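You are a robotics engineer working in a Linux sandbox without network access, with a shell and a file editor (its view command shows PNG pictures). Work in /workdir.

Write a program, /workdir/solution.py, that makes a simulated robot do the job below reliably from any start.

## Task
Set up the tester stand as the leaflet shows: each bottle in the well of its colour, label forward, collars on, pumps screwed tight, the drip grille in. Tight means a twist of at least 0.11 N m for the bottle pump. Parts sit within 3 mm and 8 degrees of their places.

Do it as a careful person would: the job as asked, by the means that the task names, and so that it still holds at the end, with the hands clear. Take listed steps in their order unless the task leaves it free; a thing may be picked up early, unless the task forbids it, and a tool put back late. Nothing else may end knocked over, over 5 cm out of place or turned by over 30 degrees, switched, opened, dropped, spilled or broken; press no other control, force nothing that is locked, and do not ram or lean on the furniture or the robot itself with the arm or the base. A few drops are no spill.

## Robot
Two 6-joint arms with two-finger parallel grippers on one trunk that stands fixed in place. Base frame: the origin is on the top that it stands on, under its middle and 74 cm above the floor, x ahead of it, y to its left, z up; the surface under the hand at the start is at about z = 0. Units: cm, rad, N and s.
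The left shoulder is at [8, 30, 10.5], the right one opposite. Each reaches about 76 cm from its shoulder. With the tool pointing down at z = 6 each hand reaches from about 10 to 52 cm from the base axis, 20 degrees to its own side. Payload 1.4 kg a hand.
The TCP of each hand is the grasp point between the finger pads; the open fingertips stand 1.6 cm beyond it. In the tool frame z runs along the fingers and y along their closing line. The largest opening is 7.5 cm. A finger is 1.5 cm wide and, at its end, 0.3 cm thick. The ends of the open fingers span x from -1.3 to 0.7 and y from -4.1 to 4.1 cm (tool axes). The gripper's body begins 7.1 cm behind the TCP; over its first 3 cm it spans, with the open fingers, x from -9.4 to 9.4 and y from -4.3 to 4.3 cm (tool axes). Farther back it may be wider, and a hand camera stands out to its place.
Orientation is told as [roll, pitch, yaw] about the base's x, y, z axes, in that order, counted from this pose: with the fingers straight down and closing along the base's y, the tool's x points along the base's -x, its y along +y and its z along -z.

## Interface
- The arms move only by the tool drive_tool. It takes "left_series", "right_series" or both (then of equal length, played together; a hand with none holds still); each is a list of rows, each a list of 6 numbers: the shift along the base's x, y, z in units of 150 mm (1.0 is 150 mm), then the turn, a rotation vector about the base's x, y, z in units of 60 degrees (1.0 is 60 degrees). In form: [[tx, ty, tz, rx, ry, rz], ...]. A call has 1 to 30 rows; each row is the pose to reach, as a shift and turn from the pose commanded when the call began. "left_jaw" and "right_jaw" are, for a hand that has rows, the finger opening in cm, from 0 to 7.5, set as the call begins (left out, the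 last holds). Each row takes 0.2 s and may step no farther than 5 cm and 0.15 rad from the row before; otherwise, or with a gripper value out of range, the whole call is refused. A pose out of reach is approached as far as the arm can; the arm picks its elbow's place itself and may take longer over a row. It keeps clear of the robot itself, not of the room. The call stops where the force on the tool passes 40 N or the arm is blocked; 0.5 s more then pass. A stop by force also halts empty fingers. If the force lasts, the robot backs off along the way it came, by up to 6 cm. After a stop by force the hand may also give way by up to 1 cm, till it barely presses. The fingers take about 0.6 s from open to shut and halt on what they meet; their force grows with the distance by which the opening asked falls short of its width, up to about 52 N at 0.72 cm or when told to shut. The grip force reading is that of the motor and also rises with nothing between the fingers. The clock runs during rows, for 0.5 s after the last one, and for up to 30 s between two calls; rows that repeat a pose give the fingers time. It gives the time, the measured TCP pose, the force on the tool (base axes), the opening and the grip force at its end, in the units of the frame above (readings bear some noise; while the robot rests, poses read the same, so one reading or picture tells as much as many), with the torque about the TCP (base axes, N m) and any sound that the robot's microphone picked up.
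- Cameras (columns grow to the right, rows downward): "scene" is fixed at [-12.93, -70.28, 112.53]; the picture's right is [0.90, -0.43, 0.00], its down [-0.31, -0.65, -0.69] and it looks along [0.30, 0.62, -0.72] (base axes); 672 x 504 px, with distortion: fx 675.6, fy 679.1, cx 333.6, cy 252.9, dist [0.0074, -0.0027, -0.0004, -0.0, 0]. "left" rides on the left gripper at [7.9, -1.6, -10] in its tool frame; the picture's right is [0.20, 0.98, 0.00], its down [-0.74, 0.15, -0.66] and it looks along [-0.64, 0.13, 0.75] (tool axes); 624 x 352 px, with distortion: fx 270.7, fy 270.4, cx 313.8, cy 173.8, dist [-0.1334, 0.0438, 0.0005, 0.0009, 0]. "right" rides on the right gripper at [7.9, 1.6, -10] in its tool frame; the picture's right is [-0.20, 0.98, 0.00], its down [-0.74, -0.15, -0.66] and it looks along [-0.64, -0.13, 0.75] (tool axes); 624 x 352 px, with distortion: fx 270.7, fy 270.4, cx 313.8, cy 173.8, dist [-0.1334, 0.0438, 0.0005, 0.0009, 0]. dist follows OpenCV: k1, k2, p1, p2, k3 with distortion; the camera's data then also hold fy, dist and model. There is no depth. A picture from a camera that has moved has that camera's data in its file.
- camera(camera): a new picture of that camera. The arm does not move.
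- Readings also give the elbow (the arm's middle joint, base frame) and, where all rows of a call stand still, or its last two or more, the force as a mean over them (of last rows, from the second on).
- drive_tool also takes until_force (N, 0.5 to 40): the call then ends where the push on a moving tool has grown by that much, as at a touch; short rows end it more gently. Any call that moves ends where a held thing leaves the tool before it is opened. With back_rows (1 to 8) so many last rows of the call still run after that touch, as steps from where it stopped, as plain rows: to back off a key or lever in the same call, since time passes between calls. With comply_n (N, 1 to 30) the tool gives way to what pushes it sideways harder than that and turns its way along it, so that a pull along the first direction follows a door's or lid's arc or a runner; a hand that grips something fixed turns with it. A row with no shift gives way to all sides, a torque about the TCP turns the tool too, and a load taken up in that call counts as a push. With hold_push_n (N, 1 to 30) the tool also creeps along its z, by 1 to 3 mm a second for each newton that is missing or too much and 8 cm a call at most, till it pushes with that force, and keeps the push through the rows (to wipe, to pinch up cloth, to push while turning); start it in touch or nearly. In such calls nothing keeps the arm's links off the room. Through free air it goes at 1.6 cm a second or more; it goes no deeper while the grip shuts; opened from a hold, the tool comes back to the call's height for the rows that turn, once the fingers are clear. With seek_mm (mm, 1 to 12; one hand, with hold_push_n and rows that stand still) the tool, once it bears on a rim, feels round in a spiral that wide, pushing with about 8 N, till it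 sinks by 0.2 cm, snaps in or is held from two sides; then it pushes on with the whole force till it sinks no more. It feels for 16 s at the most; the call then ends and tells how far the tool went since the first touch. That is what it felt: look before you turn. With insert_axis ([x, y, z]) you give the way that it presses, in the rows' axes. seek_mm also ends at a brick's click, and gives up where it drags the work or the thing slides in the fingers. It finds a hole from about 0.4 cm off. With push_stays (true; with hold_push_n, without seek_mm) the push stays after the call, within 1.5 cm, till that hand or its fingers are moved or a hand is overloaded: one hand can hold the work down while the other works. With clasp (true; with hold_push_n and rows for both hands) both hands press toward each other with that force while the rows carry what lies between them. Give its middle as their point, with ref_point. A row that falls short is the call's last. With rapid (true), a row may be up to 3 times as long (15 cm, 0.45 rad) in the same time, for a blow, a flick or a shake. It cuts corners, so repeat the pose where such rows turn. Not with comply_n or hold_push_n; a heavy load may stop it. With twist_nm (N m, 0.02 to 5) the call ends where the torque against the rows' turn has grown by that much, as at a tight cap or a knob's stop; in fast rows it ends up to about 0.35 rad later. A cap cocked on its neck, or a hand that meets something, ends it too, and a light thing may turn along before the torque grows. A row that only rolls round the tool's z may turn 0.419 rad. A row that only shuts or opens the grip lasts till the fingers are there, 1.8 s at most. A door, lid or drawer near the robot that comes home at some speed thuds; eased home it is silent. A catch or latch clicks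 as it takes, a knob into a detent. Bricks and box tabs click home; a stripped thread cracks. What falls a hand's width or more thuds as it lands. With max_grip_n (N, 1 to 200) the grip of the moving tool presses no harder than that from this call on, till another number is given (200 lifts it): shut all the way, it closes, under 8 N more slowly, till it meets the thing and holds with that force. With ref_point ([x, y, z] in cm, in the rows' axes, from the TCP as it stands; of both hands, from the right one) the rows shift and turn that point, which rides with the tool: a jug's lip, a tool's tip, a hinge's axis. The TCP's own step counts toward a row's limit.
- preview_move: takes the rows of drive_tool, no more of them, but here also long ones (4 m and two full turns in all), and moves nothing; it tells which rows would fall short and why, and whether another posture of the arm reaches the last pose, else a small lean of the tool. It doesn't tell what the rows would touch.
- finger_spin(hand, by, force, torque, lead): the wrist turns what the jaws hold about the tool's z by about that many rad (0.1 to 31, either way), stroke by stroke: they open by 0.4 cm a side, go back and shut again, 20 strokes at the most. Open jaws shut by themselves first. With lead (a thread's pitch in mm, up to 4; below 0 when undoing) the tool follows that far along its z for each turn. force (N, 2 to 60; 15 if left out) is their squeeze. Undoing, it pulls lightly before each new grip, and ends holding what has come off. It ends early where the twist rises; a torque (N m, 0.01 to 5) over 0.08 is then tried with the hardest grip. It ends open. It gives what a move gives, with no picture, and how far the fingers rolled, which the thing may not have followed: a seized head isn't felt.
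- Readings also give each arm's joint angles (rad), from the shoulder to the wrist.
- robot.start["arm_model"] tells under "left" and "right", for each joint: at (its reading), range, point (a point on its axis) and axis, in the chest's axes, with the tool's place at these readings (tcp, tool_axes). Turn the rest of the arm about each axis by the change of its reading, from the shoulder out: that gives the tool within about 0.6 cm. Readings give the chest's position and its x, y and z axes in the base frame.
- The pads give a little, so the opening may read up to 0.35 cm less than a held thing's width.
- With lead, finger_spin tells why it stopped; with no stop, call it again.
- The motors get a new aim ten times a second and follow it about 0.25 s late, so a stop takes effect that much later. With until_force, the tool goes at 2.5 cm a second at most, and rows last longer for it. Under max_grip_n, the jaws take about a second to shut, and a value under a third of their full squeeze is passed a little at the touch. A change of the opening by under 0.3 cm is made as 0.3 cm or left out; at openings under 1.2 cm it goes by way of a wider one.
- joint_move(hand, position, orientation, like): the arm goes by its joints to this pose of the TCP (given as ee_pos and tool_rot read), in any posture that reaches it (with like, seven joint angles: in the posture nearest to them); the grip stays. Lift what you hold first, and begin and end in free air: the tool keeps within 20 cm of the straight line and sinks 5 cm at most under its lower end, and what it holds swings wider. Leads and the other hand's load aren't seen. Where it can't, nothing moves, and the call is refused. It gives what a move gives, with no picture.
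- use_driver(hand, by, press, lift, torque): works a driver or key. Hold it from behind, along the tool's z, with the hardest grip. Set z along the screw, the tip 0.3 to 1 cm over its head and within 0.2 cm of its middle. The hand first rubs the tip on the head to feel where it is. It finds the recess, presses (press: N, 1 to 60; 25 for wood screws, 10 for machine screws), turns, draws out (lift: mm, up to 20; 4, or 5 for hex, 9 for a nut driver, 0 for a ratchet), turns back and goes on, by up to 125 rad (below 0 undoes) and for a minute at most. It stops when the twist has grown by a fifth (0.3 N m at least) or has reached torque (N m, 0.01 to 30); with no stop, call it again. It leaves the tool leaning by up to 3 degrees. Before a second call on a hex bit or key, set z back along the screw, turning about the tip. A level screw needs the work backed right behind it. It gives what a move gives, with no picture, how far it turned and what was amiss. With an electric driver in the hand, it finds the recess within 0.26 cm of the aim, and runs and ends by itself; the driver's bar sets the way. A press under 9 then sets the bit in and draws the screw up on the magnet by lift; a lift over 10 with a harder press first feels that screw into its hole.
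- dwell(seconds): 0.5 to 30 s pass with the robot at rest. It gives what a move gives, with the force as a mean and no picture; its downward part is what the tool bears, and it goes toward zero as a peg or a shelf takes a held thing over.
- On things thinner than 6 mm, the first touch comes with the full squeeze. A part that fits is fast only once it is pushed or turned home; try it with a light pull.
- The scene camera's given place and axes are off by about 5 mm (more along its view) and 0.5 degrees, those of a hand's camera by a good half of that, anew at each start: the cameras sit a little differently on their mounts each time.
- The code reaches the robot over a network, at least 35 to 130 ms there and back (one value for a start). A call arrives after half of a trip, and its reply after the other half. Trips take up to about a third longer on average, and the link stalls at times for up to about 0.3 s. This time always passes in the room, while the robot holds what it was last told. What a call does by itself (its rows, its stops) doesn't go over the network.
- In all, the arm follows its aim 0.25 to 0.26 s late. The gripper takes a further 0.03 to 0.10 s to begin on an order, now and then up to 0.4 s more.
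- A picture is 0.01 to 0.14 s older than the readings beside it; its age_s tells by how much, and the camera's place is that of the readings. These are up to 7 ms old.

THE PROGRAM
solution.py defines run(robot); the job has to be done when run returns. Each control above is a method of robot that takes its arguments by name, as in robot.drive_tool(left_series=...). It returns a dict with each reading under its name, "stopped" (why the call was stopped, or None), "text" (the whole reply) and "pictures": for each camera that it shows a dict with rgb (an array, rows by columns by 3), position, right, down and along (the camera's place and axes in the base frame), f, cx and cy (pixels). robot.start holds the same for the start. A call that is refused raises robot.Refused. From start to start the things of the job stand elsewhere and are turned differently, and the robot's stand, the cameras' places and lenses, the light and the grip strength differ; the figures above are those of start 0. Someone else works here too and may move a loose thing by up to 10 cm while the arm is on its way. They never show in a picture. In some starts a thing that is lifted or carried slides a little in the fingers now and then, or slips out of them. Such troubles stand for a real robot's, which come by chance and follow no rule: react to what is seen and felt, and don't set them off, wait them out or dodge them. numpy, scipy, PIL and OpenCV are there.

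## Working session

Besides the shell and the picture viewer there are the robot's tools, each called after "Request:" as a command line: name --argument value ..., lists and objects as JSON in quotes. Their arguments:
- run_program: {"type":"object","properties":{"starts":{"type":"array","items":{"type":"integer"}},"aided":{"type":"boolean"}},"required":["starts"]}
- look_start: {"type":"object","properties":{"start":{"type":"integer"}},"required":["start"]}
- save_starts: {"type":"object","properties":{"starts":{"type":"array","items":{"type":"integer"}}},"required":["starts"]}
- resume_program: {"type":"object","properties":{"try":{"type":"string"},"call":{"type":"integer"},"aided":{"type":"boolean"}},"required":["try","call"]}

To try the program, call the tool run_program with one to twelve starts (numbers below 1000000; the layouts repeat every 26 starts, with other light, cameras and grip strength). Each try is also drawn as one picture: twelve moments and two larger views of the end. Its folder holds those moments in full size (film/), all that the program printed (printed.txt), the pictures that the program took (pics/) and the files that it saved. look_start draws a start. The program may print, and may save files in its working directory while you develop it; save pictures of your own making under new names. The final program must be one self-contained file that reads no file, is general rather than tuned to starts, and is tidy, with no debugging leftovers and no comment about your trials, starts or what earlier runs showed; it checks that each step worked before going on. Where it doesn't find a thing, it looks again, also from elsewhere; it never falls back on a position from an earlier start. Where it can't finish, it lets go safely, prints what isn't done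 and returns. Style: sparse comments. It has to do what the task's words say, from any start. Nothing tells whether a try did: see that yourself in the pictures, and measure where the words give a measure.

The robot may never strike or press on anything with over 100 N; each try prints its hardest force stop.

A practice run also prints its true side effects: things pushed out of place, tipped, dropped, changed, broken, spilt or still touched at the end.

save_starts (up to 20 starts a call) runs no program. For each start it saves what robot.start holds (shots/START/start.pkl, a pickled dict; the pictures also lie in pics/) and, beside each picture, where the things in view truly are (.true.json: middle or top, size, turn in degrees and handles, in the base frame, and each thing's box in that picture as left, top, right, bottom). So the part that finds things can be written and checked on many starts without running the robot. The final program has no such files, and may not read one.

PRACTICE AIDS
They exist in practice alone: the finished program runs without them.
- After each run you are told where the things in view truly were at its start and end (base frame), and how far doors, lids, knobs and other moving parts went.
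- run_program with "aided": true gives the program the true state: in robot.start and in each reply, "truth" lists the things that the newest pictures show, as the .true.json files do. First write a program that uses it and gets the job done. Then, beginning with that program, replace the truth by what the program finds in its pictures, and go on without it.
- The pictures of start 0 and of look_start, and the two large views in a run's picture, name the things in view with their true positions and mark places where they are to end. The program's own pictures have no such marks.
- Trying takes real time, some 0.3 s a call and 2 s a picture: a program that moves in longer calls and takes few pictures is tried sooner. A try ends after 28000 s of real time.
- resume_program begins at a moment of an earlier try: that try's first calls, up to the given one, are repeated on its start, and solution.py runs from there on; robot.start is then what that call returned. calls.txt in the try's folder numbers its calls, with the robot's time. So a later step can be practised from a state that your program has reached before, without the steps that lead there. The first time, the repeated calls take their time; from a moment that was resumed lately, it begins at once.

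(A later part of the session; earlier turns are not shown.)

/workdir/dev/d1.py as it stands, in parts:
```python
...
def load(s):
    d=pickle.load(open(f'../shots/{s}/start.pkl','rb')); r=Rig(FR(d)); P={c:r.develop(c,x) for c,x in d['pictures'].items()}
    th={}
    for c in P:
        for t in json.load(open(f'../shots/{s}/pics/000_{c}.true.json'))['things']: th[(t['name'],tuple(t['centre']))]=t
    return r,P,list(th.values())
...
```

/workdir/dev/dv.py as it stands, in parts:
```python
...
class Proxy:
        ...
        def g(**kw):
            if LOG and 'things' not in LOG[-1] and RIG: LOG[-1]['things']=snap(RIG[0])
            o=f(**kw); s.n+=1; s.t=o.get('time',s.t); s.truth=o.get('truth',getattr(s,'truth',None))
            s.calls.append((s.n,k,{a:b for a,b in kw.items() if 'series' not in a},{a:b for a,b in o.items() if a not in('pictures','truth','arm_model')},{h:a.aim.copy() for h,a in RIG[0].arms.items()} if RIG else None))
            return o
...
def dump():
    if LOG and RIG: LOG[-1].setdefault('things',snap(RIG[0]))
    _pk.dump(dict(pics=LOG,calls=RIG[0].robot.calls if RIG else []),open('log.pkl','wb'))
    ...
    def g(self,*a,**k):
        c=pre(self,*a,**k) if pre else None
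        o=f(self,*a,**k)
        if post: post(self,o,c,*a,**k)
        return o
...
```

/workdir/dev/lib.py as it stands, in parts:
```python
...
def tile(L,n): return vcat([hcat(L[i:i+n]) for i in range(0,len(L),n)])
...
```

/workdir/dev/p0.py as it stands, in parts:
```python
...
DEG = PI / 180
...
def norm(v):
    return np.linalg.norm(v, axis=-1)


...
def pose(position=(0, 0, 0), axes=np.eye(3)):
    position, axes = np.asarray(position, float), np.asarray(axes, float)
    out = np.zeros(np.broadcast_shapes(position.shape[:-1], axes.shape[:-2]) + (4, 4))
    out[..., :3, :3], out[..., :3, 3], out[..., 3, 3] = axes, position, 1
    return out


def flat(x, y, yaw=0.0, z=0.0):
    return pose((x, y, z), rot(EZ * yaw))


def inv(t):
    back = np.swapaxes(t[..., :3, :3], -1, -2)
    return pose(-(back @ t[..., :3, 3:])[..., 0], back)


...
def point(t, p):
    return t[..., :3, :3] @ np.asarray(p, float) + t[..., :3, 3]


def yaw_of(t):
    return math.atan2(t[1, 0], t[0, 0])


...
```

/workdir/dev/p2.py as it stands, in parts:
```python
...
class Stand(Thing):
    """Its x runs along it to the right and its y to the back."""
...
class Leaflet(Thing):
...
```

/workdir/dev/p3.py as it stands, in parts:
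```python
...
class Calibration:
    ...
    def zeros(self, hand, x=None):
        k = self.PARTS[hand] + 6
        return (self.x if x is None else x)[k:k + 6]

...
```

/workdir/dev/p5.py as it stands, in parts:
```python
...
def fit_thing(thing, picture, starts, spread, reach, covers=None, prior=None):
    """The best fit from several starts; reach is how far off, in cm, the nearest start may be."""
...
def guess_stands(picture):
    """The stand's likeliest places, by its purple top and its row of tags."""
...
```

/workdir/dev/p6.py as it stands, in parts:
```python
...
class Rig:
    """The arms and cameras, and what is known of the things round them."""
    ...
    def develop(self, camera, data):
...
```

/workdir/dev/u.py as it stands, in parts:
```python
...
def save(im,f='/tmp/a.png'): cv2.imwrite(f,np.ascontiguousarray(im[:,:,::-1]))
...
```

```bash
cd /workdir/dev; cat > w1.py <<'E'
from lib import *
import os,sys
class R:
    def __init__(s,st): s.start=st
S=sorted(int(d) for d in os.listdir('../shots'))
out={}
for s in S:
    st=pickle.load(open(f'../shots/{s}/start.pkl','rb'))
    rig=Rig(R(st)); row=[]
    for cam in ('scene','left','right'):
        p=rig.develop(cam,st['pictures'][cam]); g=guess_stands(p)
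        sp=(2,2,0.8,.009,.009,.06) if cam=='scene' else (3,3,1.5,.05,.05,.08)
        f=fit_thing(Stand(g[0]),p,g,sp,1.5)
        row.append((f.pose[0,3],f.pose[1,3],yaw_of(f.pose)/DEG,f.quality,f.share,f.support))
    T=json.load(open(f'../shots/{s}/pics/000_scene.true.json'))['things']
    lf=[t for t in T if t['name']=='leaflet']
    out[s]=(row,lf[0] if lf else None,st['pictures']['scene']['position'])
pickle.dump(out,open('/tmp/w1.pkl','wb'))
for s in sorted(out,key=lambda s:(s%26,s)):
    row,lf,pos=out[s]
    print(s%26,s,' | '.join('%5.1f %5.1f %4.0f q%.2f s%.2f'%r[:5] for r in row),lf and lf['centre'][:2],np.round(pos).astype(int))
E
time python w1.py
```

```text
0 0  34.1  23.7  -90 q0.87 s0.97 |  34.2  23.2  -89 q0.86 s0.39 |  78.0 -48.0 -159 q0.00 s0.00 [64.8, 18.8] [-13 -70 113]
0 1014  34.7  23.3  -90 q0.71 s1.00 |  34.0  23.0  -89 q0.89 s0.37 |  78.5 -49.0 -156 q0.00 s0.00 [64.8, 18.8] [-30 -52  67]
0 1040  33.7  21.5  -90 q0.93 s1.00 |  34.0  23.5  -89 q0.88 s0.38 |  78.0 -47.5 -159 q0.00 s0.00 [64.8, 18.8] [-15 -63 118]
0 1066  33.0  21.5  -90 q0.94 s1.00 |  33.9  23.1  -90 q0.90 s0.37 |  78.5 -48.0 -159 q0.00 s0.00 [64.8, 18.8] [  6 -52  85]
1 1  33.6  22.1  -90 q0.92 s1.00 |  33.5  23.9  -93 q0.93 s0.38 |  45.5  61.5 -138 q0.00 s0.00 [65.4, 13.1] [  8 -44  86]
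1 1015  34.5  23.0  -90 q0.90 s1.00 |  33.1  23.8  -93 q0.92 s0.37 |  51.5  39.5 -153 q0.00 s0.00 [65.4, 13.1] [-18 -39  75]
1 1041  33.8  23.8  -90 q0.89 s1.00 |  33.5  24.2  -93 q0.92 s0.38 |  65.0  22.5 -114 q0.13 s0.04 [65.4, 13.1] [-16 -48  67]
1 1067  34.0  22.6  -90 q0.92 s0.94 |  33.4  24.0  -93 q0.93 s0.38 |  68.7  17.1 -142 q0.37 s0.10 [65.4, 13.1] [ 13 -47  84]
2 2  33.4 -28.1  -90 q0.90 s1.00 |  54.8   7.8  -40 q0.16 s0.64 |  33.9 -26.2  -95 q0.96 s0.42 [66.0, -32.1] [ 12 -97  85]
2 1016  33.1 -26.7  -90 q0.83 s1.00 |  58.8   4.8  -48 q0.10 s0.70 |  33.9 -26.7  -95 q0.97 s0.42 [66.0, -32.1] [  -6 -136   86]
2 1042  33.6 -27.6  -90 q0.86 s1.00 |  55.2   7.8  -40 q0.16 s0.65 |  33.4 -26.6  -94 q0.96 s0.37 [66.0, -32.1] [  -2 -138   84]
2 1068  34.0 -27.1  -90 q0.83 s0.91 |  58.4   6.7  -44 q0.10 s0.68 |  33.5 -26.4  -94 q0.96 s0.39 [66.0, -32.1] [-40  66 158]
3 3  29.0  -0.9  -45 q0.92 s1.00 |  25.9  -0.8  -44 q0.64 s0.12 |  29.3  -0.5  -45 q0.69 s0.18 [49.7, 19.0] [-48  24  89]
3 1017  27.8  -2.6  -45 q0.70 s1.00 |  23.0   1.9  -44 q0.79 s0.11 |  29.2  -0.6  -44 q0.73 s0.19 [49.7, 19.0] [-62  22 124]
3 1043  29.2  -1.5  -45 q0.88 s0.58 |  33.5  -8.5  -44 q0.61 s0.12 |  28.6  -1.3  -42 q0.61 s0.17 [49.7, 19.0] [-66  16  72]
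3 1069  28.9  -2.7  -45 q1.00 s0.09 |  33.4  -8.1  -44 q0.69 s0.13 |  28.9  -0.4  -44 q0.71 s0.17 [49.7, 19.0] [ 50 -90 107]
4 4  33.4 -28.2  -90 q0.90 s0.57 |  72.0  45.0  -72 q0.00 s0.00 |  33.8 -26.9  -89 q0.96 s0.44 [64.2, -35.6] [-16  -6 111]
4 1018  35.2 -26.8  -90 q0.72 s0.76 |  77.5  19.5 -168 q0.00 s0.00 |  33.7 -26.6  -89 q0.96 s0.43 [64.2, -35.6] [ -78 -127  118]
4 1044  32.9 -27.0  -90 q0.95 s0.91 |  76.0  18.5  -87 q0.00 s0.00 |  34.2 -27.2  -89 q0.96 s0.46 [64.2, -35.6] [  -3 -111  117]
4 1070  34.1 -27.1  -90 q0.74 s1.00 |  28.6  69.5  -18 q0.55 s0.05 |  33.9 -26.8  -89 q0.95 s0.45 [64.2, -35.6] [ -26 -169  102]
5 5  33.5  12.8  -90 q0.96 s0.93 |  34.1  12.8  -88 q0.97 s0.17 |  53.0   9.9  -35 q0.09 s0.24 [64.8, 1.3] [-12 -66 114]
5 1019  33.9  14.0  -90 q0.90 s1.00 |  34.6  12.9  -88 q0.96 s0.17 |  51.9   9.7  -31 q0.11 s0.20 [64.8, 1.3] [-20 -43  79]
5 1045  34.3  12.5  -90 q0.93 s1.00 |  34.0  12.7  -88 q0.98 s0.17 |  52.0  41.5   -6 q0.00 s0.00 [64.8, 1.3] [ -7 -45  86]
5 1071  33.1  12.9  -90 q0.92 s1.00 |  33.9  13.0  -88 q0.98 s0.17 |  51.9   8.5  -26 q0.10 s0.21 [64.8, 1.3] [-31 -57 112]
6 6  39.3  12.8 -135 q0.56 s0.66 |  40.9  13.6 -133 q0.92 s0.39 |  71.5  -5.0 -174 q0.00 s0.08 [56.3, -12.8] [ 24 182 103]
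6 1020  39.7  13.5 -135 q0.81 s0.92 |  40.9  13.3 -133 q0.95 s0.38 |  39.0  44.0 -117 q0.00 s0.00 [56.2, -12.8] [-70  14 105]
6 1046  42.0  13.8 -135 q0.55 s0.47 |  40.8  13.1 -133 q0.94 s0.36 |  70.6  -6.0 -174 q0.10 s0.08 [56.2, -12.8] [ 16 172 118]
6 1072  39.3  13.9 -135 q0.90 s0.99 |  41.5  13.4 -133 q0.86 s0.42 |  41.5  39.5  -90 q0.00 s0.00 [56.3, -12.8] [-25 -25  81]
7 7  41.9  14.9 -135 q0.80 s0.98 |  41.3  13.7 -130 q0.91 s0.46 |  65.9 -12.6 -168 q0.59 s0.03 [57.5, -11.1] [-65 -38  84]
7 1021  40.3  14.2 -135 q0.93 s0.99 |  41.6  14.1 -130 q0.95 s0.49 |  68.5  -8.5 -147 q0.00 s0.01 [57.5, -11.1] [-26 -21  82]
7 1047  40.1  12.3 -135 q0.84 s0.98 |  42.0  13.8 -130 q0.93 s0.48 |  67.5  -8.5 -153 q0.00 s0.00 [57.5, -11.1] [-67 -36  82]
7 1073  40.3  12.2 -135 q0.61 s0.98 |  41.2  13.9 -130 q0.91 s0.46 |  67.6  -6.5 -153 q0.04 s0.03 [57.5, -11.1] [-75 -22 145]
8 8  34.2  -7.2  -90 q0.89 s0.96 |  78.0  41.5 -138 q0.00 s0.08 |  34.0  -6.2  -90 q0.85 s0.14 [63.0, -3.1] [-32  60 121]
8 1022  35.2  -6.9  -90 q0.88 s0.98 |  79.5  45.5 -162 q0.00 s0.05 |  33.8  -6.3  -90 q0.83 s0.14 [63.0, -3.1] [-52  65 103]
8 1048  32.7  -7.4  -91 q0.58 s0.84 |  74.5  52.0 -126 q0.00 s0.06 |  33.6  -6.6  -90 q0.84 s0.14 [63.0, -3.1] [-79 105 107]
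8 1074  32.6  -7.5  -90 q0.90 s1.00 |  78.5  48.0 -150 q0.00 s0.05 |  33.6  -6.2  -90 q0.84 s0.14 [63.0, -3.1] [-42  63 113]
9 9  33.5 -17.8  -90 q0.87 s1.00 |  79.0  34.7 -172 q0.00 s0.09 |  33.0 -18.0  -88 q0.89 s0.23 [63.7, -26.1] [-18  43  89]
9 1023  34.1 -19.1  -90 q0.73 s0.42 |  76.0  36.8  -15 q0.17 s0.11 |  33.3 -17.7  -88 q0.89 s0.25 [63.7, -26.1] [-25 130 107]
9 1049  35.2 -16.5  -90 q0.54 s1.00 |  55.6  -8.6  -84 q0.11 s0.32 |  32.9 -17.6  -88 q0.91 s0.22 [63.7, -26.1] [-95 121 153]
9 1075  34.3 -16.1  -89 q0.83 s1.00 |  74.0  34.2 -170 q0.28 s0.24 |  33.0 -17.3  -88 q0.87 s0.22 [63.7, -26.1] [-52  73  88]
10 10  31.1   9.1  -90 q0.94 s0.51 |  17.5  22.8   -1 q0.31 s0.12 |  62.0  15.4 -133 q0.22 s0.09 [59.1, -5.5] [-41  89 158]
10 1024  28.9   7.1  -91 q0.90 s1.00 |  18.2  23.5   -1 q0.19 s0.13 |  75.1 -13.1 -171 q0.13 s0.02 [59.1, -5.5] [-22 -23  96]
10 1050  27.3   8.7  -90 q0.87 s0.54 |  68.0  53.5 -177 q0.00 s0.08 |  53.0  16.7  -99 q0.11 s0.06 [59.1, -5.5] [-53 104 142]
10 1076  28.9   7.8  -90 q0.92 s0.47 |  28.3  12.0  -91 q0.13 s0.16 |  72.3 -12.9 -159 q0.17 s0.07 [59.1, -5.5] [-25  64  85]
11 11  29.5  -6.9  -90 q0.90 s1.00 |  23.5  16.4 -179 q0.11 s0.18 |  20.8 -32.7 -126 q0.74 s0.02 [59.6, -6.1] [  4  16 110]
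11 1025  29.1  -6.4  -90 q0.93 s1.00 |  49.0 -25.5  -87 q0.00 s0.00 |  73.8 -12.3 -162 q0.25 s0.02 [59.6, -6.1] [-10  -9 105]
11 1051  28.4  -7.0  -90 q0.90 s1.00 |  23.7  15.9 -176 q0.09 s0.19 |  50.3  15.2  -40 q0.24 s0.04 [59.6, -6.1] [  2   0 110]
11 1077  28.3  -6.0  -90 q0.91 s0.90 |  66.5  55.0 -135 q0.00 s0.04 |  18.6 -17.7 -177 q0.57 s0.03 [59.6, -6.1] [-7 55 94]
12 12  34.0 -11.8  -90 q0.89 s0.33 |  78.5  42.0  -27 q0.00 s0.00 |  35.1 -11.2  -95 q0.98 s0.17 [65.9, -22.5] [ 11 -72  91]
12 1000  33.4 -12.4  -90 q0.93 s0.39 |  78.5  42.5  -27 q0.00 s0.00 |  35.0 -11.2  -96 q0.98 s0.17 [65.9, -22.5] [ 10 -73  89]
12 1026  40.9  -5.9  -27 q0.75 s0.03 |  71.0  51.5 -124 q0.08 s0.13 |  35.6 -11.4  -96 q0.98 s0.18 [65.9, -22.5] [  9 -73  89]
12 1052  32.8 -13.7  -91 q0.54 s0.54 |  78.5  36.7 -175 q0.06 s0.11 |  35.4 -11.5  -96 q0.97 s0.18 [65.9, -22.5] [-64 167 139]
13 13  42.9 -17.0  -45 q0.78 s0.97 |  21.8  47.9 -176 q0.04 s0.26 |  43.8 -16.5  -47 q0.94 s0.58 [64.0, 5.3] [-28  20  74]
13 39  42.5 -16.5  -45 q0.00 s0.00 |  21.9  46.8 -172 q0.04 s0.25 |  43.6 -16.6  -47 q0.95 s0.60 [64.0, 5.3] [-36   5  73]
13 1001  42.2 -17.1  -46 q0.89 s0.30 |  25.0  59.2  -32 q0.08 s0.20 |  43.3 -16.4  -46 q0.93 s0.58 [64.0, 5.3] [-94  15 121]
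13 1027  42.9 -17.1  -45 q0.89 s0.84 |  19.7  50.0   -8 q0.04 s0.20 |  43.9 -16.4  -47 q0.94 s0.58 [64.0, 5.3] [-16  -2  96]
13 1053  41.9 -15.9  -46 q0.61 s0.53 |  21.8  56.2  -35 q0.09 s0.20 |  43.4 -16.3  -47 q0.94 s0.58 [64.0, 5.3] [-63  24  88]
14 14  33.1 -16.2  -90 q0.95 s0.57 |  76.0  47.0  -72 q0.00 s0.00 |  32.8 -17.2  -89 q0.96 s0.19 [62.8, -14.7] [-28 -96 103]
14 1002  32.9 -17.4  -90 q0.93 s0.59 |  73.0  44.0  -54 q0.00 s0.00 |  32.6 -17.4  -89 q0.96 s0.20 [62.8, -14.7] [-43 -92  96]
14 1028  33.9 -17.6  -90 q0.90 s1.00 |  76.5  42.0  -48 q0.00 s0.00 |  32.7 -17.4  -89 q0.96 s0.19 [62.8, -14.7] [-14  33  87]
14 1054  35.0 -18.8  -90 q0.91 s1.00 |  76.0  42.5  -48 q0.00 s0.00 |  33.1 -17.5  -89 q0.96 s0.20 [62.8, -14.7] [-32  49 113]
15 15  32.9 -17.8  -90 q0.88 s0.57 |  75.7  37.0  -11 q0.13 s0.17 |  33.7 -17.4  -90 q0.95 s0.22 [62.6, -26.8] [-15 -28 142]
15 1003  32.9 -16.9  -90 q0.87 s1.00 |  75.4  34.8 -172 q0.25 s0.19 |  33.7 -17.3  -91 q0.94 s0.23 [62.6, -26.8] [-20  45  82]
15 1029  33.2 -16.8  -90 q0.91 s1.00 |  73.5  36.6  -10 q0.11 s0.17 |  33.6 -17.3  -90 q0.95 s0.22 [62.6, -26.8] [-17  45  84]
15 1055  34.4 -17.0  -90 q0.87 s1.00 |  68.6  52.7 -105 q0.12 s0.19 |  33.6 -16.9  -90 q0.93 s0.20 [62.6, -26.8] [-32  37  79]
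16 16  39.7  13.3 -134 q0.48 s0.18 |  39.5  13.4 -135 q0.92 s0.35 |  32.5  36.0 -141 q0.00 s0.00 [53.0, -16.0] [ 65 127 161]
16 1004  40.1  14.7 -135 q0.91 s0.33 |  40.2  13.5 -136 q0.92 s0.36 |  32.0  36.0 -144 q0.00 s0.00 [53.0, -16.0] [ 67 127 102]
16 1030  38.6  14.3 -135 q0.58 s0.19 |  40.2  13.0 -136 q0.89 s0.36 |  75.5  12.0  -72 q0.00 s0.03 [53.0, -16.0] [ 70  98 130]
16 1056  40.3  12.2 -135 q0.78 s0.22 |  40.0  13.6 -136 q0.89 s0.36 |  22.5 -16.0 -141 q0.00 s0.05 [53.0, -16.0] [ 64 100 130]
17 17  32.9 -27.5  -90 q0.92 s1.00 |  73.2  14.6  -52 q0.06 s0.20 |  34.2 -26.1  -95 q0.96 s0.44 [62.8, -25.8] [-4 46 87]
17 1005  33.1 -26.1  -90 q0.93 s0.49 |  74.5  13.8  -45 q0.05 s0.11 |  34.1 -26.1  -95 q0.96 s0.45 [62.8, -25.8] [  8 -45 112]
17 1031  33.9 -26.7  -90 q0.90 s1.00 |  72.9  15.8  -45 q0.00 s0.21 |  34.1 -26.5  -95 q0.96 s0.42 [62.8, -25.8] [-22  39  84]
17 1057  34.5 -26.5  -90 q0.88 s0.97 |  72.7  16.3  -50 q0.12 s0.23 |  33.9 -26.6  -95 q0.96 s0.41 [62.8, -25.8] [-38  42  67]
18 18  33.9  23.5  -90 q0.88 s1.00 |  32.3  25.7  -91 q0.36 s0.30 |  45.5  49.5   -6 q0.00 s0.00 None [-19 -39  87]
18 1006  33.5  29.5  -90 q0.00 s0.00 |  33.0  25.5  -90 q0.37 s0.30 |  55.5  44.5 -165 q0.00 s0.00 None [ -3 131  92]
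18 1032  32.9  23.6  -90 q0.90 s1.00 |  33.4  25.1  -89 q0.35 s0.29 |  55.0  39.5 -153 q0.00 s0.00 None [ -1 -34 100]
18 1058  33.7  23.6  -90 q0.91 s1.00 |  32.7  23.1  -91 q0.91 s0.20 |  53.5  62.0 -141 q0.00 s0.00 None [-12 -49 130]
19 19  33.0  -8.5  -91 q0.73 s1.00 |  80.1  23.4 -177 q0.12 s0.11 |  34.5  -6.4  -89 q0.84 s0.14 [64.5, -7.0] [-61  79 127]
19 1007  34.6  -6.9  -90 q0.88 s0.43 |  77.4  26.2 -168 q0.39 s0.13 |  34.0  -6.4  -89 q0.84 s0.14 [64.5, -7.0] [-46 142 155]
19 1033  33.7  -4.9  -90 q0.86 s0.72 |  71.5  13.2  -69 q0.21 s0.23 |  34.2  -6.2  -89 q0.83 s0.14 [64.5, -7.0] [-57  95 116]
19 1059  33.5  -6.9  -90 q0.93 s0.93 |  80.4  25.8   -8 q0.19 s0.11 |  34.1  -6.9  -89 q0.86 s0.14 [64.5, -7.0] [  4 -24 102]
20 20  31.7  13.9  -89 q0.91 s1.00 |  32.8  13.2  -93 q0.93 s0.16 |  61.5  22.0  -49 q0.10 s0.06 [64.5, 9.6] [-25 -55 118]
20 1008  34.3  13.4  -90 q0.86 s0.99 |  32.8  13.1  -94 q0.96 s0.16 |  57.4  20.9  -54 q0.42 s0.06 [64.5, 9.6] [-41 -35  70]
20 1034  32.8  14.5  -90 q0.82 s1.00 |  32.5  13.4  -93 q0.96 s0.16 |  48.5  28.5 -165 q0.00 s0.00 [64.5, 9.6] [-53 -59  96]
20 1060  34.6  12.2  -90 q0.92 s1.00 |  32.5  13.5  -93 q0.95 s0.16 |  44.5  39.5 -174 q0.00 s0.00 [64.5, 9.6] [-21 -53 121]
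21 21  33.0  -7.3  -90 q0.90 s1.00 |  73.0  52.5 -123 q0.00 s0.06 |  59.9 -67.4 -167 q0.12 s0.46 [64.0, -11.6] [ -8  12 143]
21 1009  33.5  -6.9  -91 q0.78 s1.00 |  79.0  45.0 -162 q0.00 s0.05 |  33.5  -6.1  -91 q0.82 s0.14 [64.0, -11.6] [-9 -1 62]
21 1035  33.4  -7.5  -90 q0.76 s0.52 |  32.8  -5.4  -90 q0.62 s0.04 |  34.2  -5.7  -90 q0.82 s0.14 [64.0, -11.6] [-41 -84 147]
21 1061  33.9  -6.1  -90 q0.72 s0.91 |  32.9  -5.4  -88 q0.55 s0.04 |  33.8  -5.9  -91 q0.79 s0.14 [64.0, -11.6] [-72  89 122]
22 22  33.4 -22.4  -90 q0.89 s1.00 |  79.5  62.5  -42 q0.00 s0.04 |  33.9 -21.6  -95 q0.96 s0.30 [65.8, -18.4] [11 40 96]
22 1010  33.5 -21.7  -90 q0.90 s1.00 |  29.7  63.7 -146 q0.15 s0.07 |  33.3 -21.5  -95 q0.97 s0.25 [65.8, -18.4] [-20  51  70]
22 1036  33.8 -21.0  -91 q0.90 s0.52 |  71.1  14.8  -46 q0.17 s0.25 |  33.7 -21.8  -94 q0.94 s0.27 [65.8, -18.4] [-12 -35 149]
22 1062  34.6 -22.0  -90 q0.93 s1.00 |  28.8  64.7 -152 q0.19 s0.06 |  33.5 -21.2  -95 q0.94 s0.27 [65.8, -18.4] [-14  56  67]
23 23  34.0   3.0  -90 q0.88 s1.00 |  32.1   4.2  -93 q0.69 s0.11 |  34.7   2.9  -91 q0.89 s0.08 [66.0, -0.7] [-25 -39  75]
23 1011  34.3   3.3  -91 q0.89 s1.00 |  32.7   4.3  -92 q0.76 s0.12 |  34.4   3.1  -90 q0.56 s0.08 [66.0, -0.7] [-11 -34  88]
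23 1037  34.0   1.8  -90 q0.96 s0.49 |  32.9   3.4  -94 q0.73 s0.12 |  34.3   3.6  -91 q0.92 s0.07 [66.0, -0.7] [-31  93 148]
23 1063  33.0   2.5  -90 q0.89 s1.00 |  33.0   3.2  -94 q0.69 s0.12 |  33.8   2.8  -91 q0.55 s0.07 [66.0, -0.7] [ 11   9 106]
24 24  33.1  22.9  -90 q0.93 s1.00 |  34.5  23.6  -90 q0.84 s0.40 |  56.5  44.0 -168 q0.00 s0.00 [66.4, 14.3] [-27 -30  83]
24 1012  33.2  23.2  -90 q0.87 s1.00 |  34.1  23.2  -90 q0.91 s0.39 |  78.6  31.0  -59 q0.39 s0.06 [66.4, 14.3] [-20 -32  86]
24 1038  34.5  23.5  -90 q0.89 s0.95 |  33.7  22.8  -90 q0.93 s0.35 |  54.6  12.0 -171 q0.00 s0.07 [66.4, 14.3] [-31 -46 118]
24 1064  35.0  22.7  -90 q0.88 s0.93 |  33.9  23.6  -90 q0.90 s0.38 |  75.9  25.1 -113 q0.41 s0.07 [66.4, 14.3] [-15 -19  98]
25 25  33.5  23.1  -90 q0.90 s1.00 |  33.9  22.7  -90 q0.94 s0.36 |  51.0  44.0 -174 q0.00 s0.00 [63.9, 17.8] [ -7 -44  90]
25 51  34.2  22.0  -90 q0.92 s0.45 |  33.4  22.5  -89 q0.98 s0.32 |  75.7  24.3 -138 q0.06 s0.07 [63.9, 17.8] [ -6  38 113]
25 1013  32.9  24.3  -90 q0.52 s0.76 |  33.9  22.8  -89 q0.94 s0.36 |  77.0  24.5 -138 q0.05 s0.09 [63.9, 17.8] [-115 -103  143]
25 1039  34.3  22.5  -90 q0.88 s1.00 |  33.7  22.7  -89 q0.93 s0.35 |  59.9  23.1  -44 q0.42 s0.03 [63.9, 17.8] [-18 -43  84]
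25 1065  33.1  22.1  -90 q0.89 s1.00 |  33.7  22.8  -90 q0.95 s0.35 |  75.9  23.8 -139 q0.14 s0.08 [63.9, 17.8] [-33 -38  74]
real	2m7.499s
user	2m5.840s
sys	0m1.528s
```

```bash
cd /workdir/dev; cat > w2.py <<'E'
from lib import *
import os,sys
class R:
    def __init__(s,st): s.start=st
L=[]
for s in map(int,sys.argv[1:]):
    st=pickle.load(open(f'../shots/{s}/start.pkl','rb'))
    rig=Rig(R(st)); p=rig.develop('scene',st['pictures']['scene'])
    im=p.raw.copy(); 
    c=cv2.findContours((p.hidden>.5).astype(np.uint8),cv2.RETR_LIST,cv2.CHAIN_APPROX_NONE)[0]; cv2.drawContours(im,c,-1,(255,0,0),1)
    cv2.putText(im,str(s),(10,30),0,1,(0,255,0),2)
    L.append(cv2.resize(im,None,fx=.7,fy=.7,interpolation=cv2.INTER_AREA))
save(tile(L,3))
E
python w2.py 39 1006 1026 1069 16 1030 1056 1001 12
```

```text
(no output)
```

View /tmp/a.png

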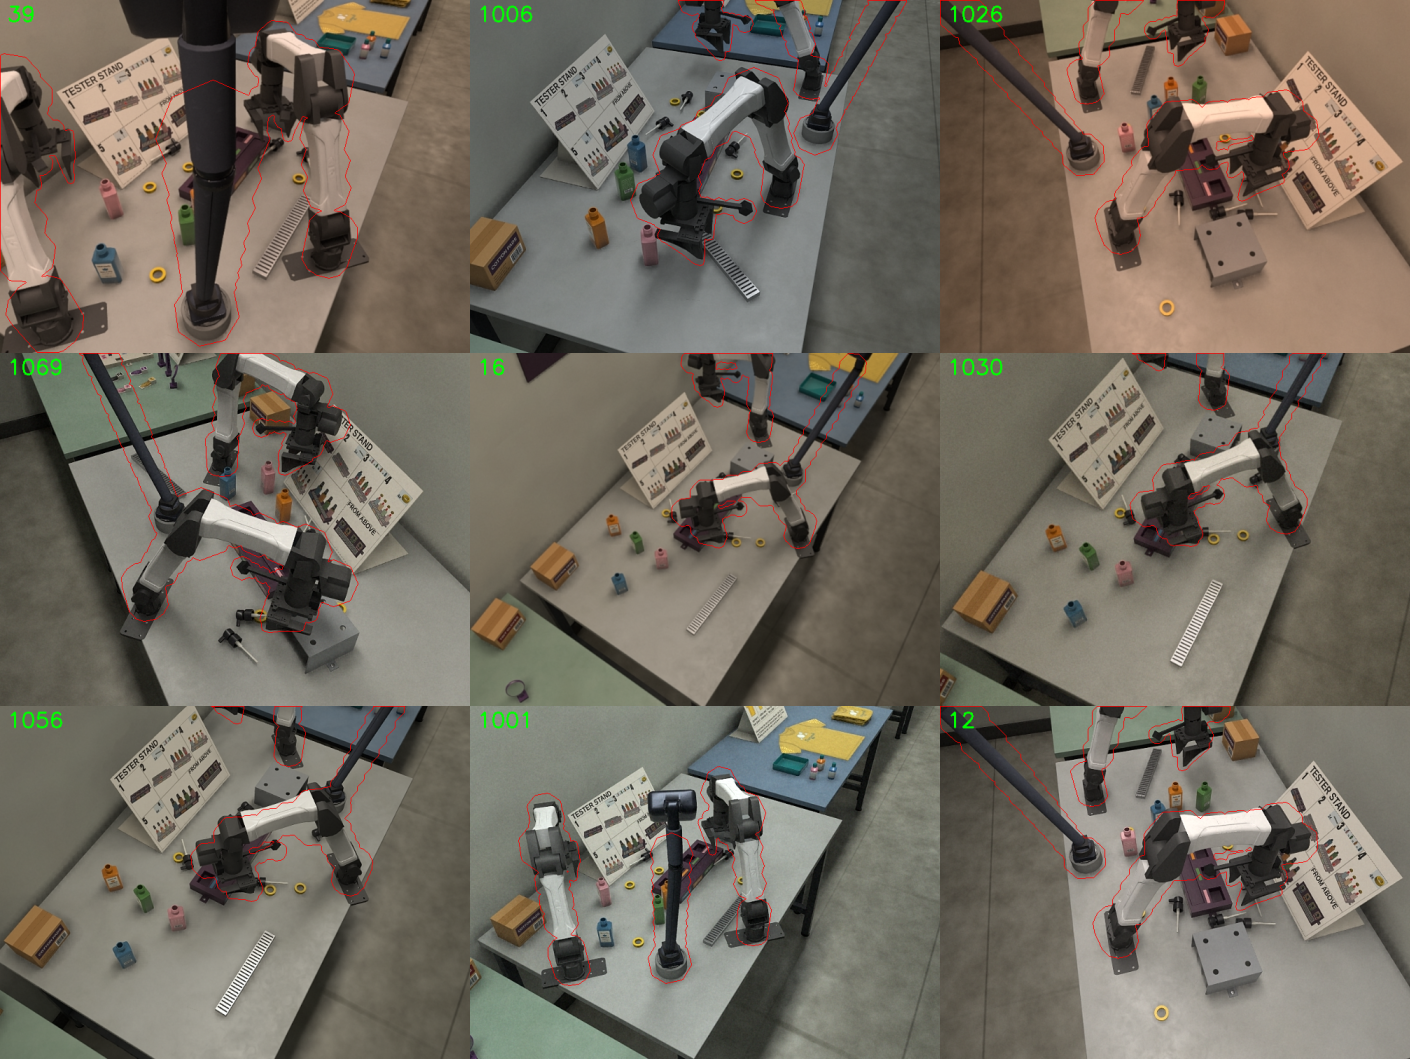

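```bash
cd /workdir/dev; cat > w3.py <<'E'
from lib import *
import os,sys
from multiprocessing import Pool
class R:
    def __init__(s,st): s.start=st
out=pickle.load(open('/tmp/w1.pkl','rb'))
def one(s):
    row,lf,pos=out[s]
    st=pickle.load(open(f'../shots/{s}/start.pkl','rb')); rig=Rig(R(st))
    r=row[0] if row[0][3]*row[0][4]>.1 else max(row[1:],key=lambda r:r[5])
    at=flat(r[0],r[1],r[2]*DEG)
    p=rig.develop('scene',st['pictures']['scene']); leaflet=Leaflet(at)
    starts = [at @ flat(x, y, 0.03) for x in np.arange(-14, 23, 4) for y in (27, 30, 33)]
    f=fit_thing(leaflet,p,starts,(3, 2, 0.1, 0.003, 0.003, 0.08),3)
    if lf is None:
        c=[out[k][1] for k in out if k%26==s%26 and out[k][1]]
        lf=c[0] if c else None
    e=point(inv(f.pose),[*lf['centre'][:2],0])[:2] if lf else np.zeros(2)
    return s,e,f.quality,f.share,f.support,np.sqrt(np.diag(f.covariance))[:2],(inv(at)@f.pose)[:2,3],yaw_of(inv(at)@f.pose)/DEG
with Pool(2) as P: res=P.map(one,sorted(out,key=lambda s:(s%26,s)))
for s,e,q,sh,su,sd,loc,yw in res:
    if norm(e)>2.2 or q<.5 or sh<.6 or s%26==18: print(s%26,s,e.round(1),'q%.2f s%.2f su%.0f'%(q,sh,su),sd.round(2),loc.round(1),round(yw,1))
print(np.percentile([norm(r[1]) for r in res],[50,90,100]), np.percentile([r[2] for r in res],[0,10,50]),np.percentile([r[7] for r in res],[0,10,50,90,100]))
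E
time python w3.py
```

```text
0 1066 [-2.5  1.2] q0.76 s0.99 su108 [0.06 0.09] [ 5.1 30.5] -2.1
1 1015 [ 0.9 -2.1] q0.62 s0.92 su81 [0.1  0.08] [ 9.  32.9] 1.2
3 3 [ 1.5 -0.9] q0.59 s0.57 su48 [0.15 0.08] [-0.7 29.7] -2.5
3 1017 [0.7 0.9] q0.50 s0.69 su49 [0.12 0.06] [-0.4 29.8] -2.2
3 1043 [ 0.5 -0.9] q0.59 s0.59 su50 [0.21 0.11] [-0.4 30. ] -2.8
4 1018 [ 0.8 -3.4] q0.69 s0.73 su72 [0.16 0.14] [ 8.1 32.4] -0.7
6 6 [-2.8 -2.6] q0.69 s0.68 su67 [0.13 0.28] [ 8.3 33.2] 9.6
6 1046 [ 0.4 -3.3] q0.71 s0.74 su75 [0.09 0.22] [ 7.8 32. ] 8.8
7 7 [ 2.7 -1.1] q0.54 s0.76 su58 [0.15 0.07] [ 4.7 30.5] 0.9
7 1047 [-3.2 -0.2] q0.73 s0.69 su73 [0.18 0.11] [ 7.3 29.1] 0.5
7 1073 [-0.2 -2.3] q0.52 s0.78 su58 [0.14 0.06] [ 4.4 30.9] 0.2
8 1048 [-0.3  0.8] q0.74 s0.59 su63 [0.18 0.18] [-4.4 29.4] 4.9
9 9 [-0.9 -0.6] q0.69 s0.57 su57 [0.09 0.11] [ 9.4 30.8] 0.1
9 1023 [-2.9 -2. ] q0.80 s0.50 su58 [0.14 0.24] [10.1 31.5] -0.8
9 1049 [ 0.2 -2.7] q0.69 s0.64 su64 [0.16 0.16] [ 9.3 31.2] -0.2
10 10 [ 0.9 -3.1] q0.62 s1.00 su89 [0.1  0.09] [13.9 31.2] -3.5
10 1076 [-2.8 -3.2] q0.52 s0.82 su60 [0.16 0.14] [16.1 33.4] -2.2
11 1051 [0.  0.3] q0.84 s0.58 su69 [0.05 0.04] [-0.9 31. ] 1.6
12 1052 [-2.4 -0.1] q0.68 s0.50 su49 [0.15 0.24] [10.4 33.5] 2.1
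14 1002 [-1.8  1.5] q0.82 s0.57 su67 [0.12 0.1 ] [-1.1 28.3] -2.8
14 1054 [-2.7 -3.8] q0.64 s0.83 su76 [0.12 0.1 ] [-1.6 31.5] -1.0
16 1056 [-1.4 -1.8] q0.60 s0.98 su84 [0.05 0.1 ] [12.6 30.5] -3.8
18 18 [0. 0.] q0.77 s1.00 su110 [0.1  0.09] [-0.9 31.2] -1.2
18 1006 [0. 0.] q0.38 s1.00 su54 [0.11 0.16] [ 0.5 30.3] 0.3
18 1032 [0. 0.] q0.54 s1.00 su77 [0.07 0.08] [-1.7 32.1] -0.4
18 1058 [0. 0.] q0.64 s1.00 su91 [0.1  0.09] [-1.8 32.5] -0.3
19 1007 [-1.  -2.1] q0.63 s0.67 su61 [0.12 0.15] [ 0.7 32. ] 1.6
19 1033 [ 3. -0.] q0.73 s0.60 su63 [0.15 0.16] [-0.8 30.7] 1.0
20 20 [1.4 1.4] q0.49 s0.97 su69 [0.08 0.08] [ 3.1 31.5] -4.5
22 1010 [-0.9 -0.3] q0.41 s0.73 su43 [0.12 0.12] [-2.3 32.7] 2.1
22 1062 [1.4 1.5] q0.44 s0.71 su45 [0.15 0.13] [-5.  29.7] -0.1
[1.294 2.736 4.673] [0.38  0.544 0.689] [-5.551 -3.533 -0.249  3.876  9.599]
real	0m14.796s
user	0m25.864s
sys	0m1.562s
```

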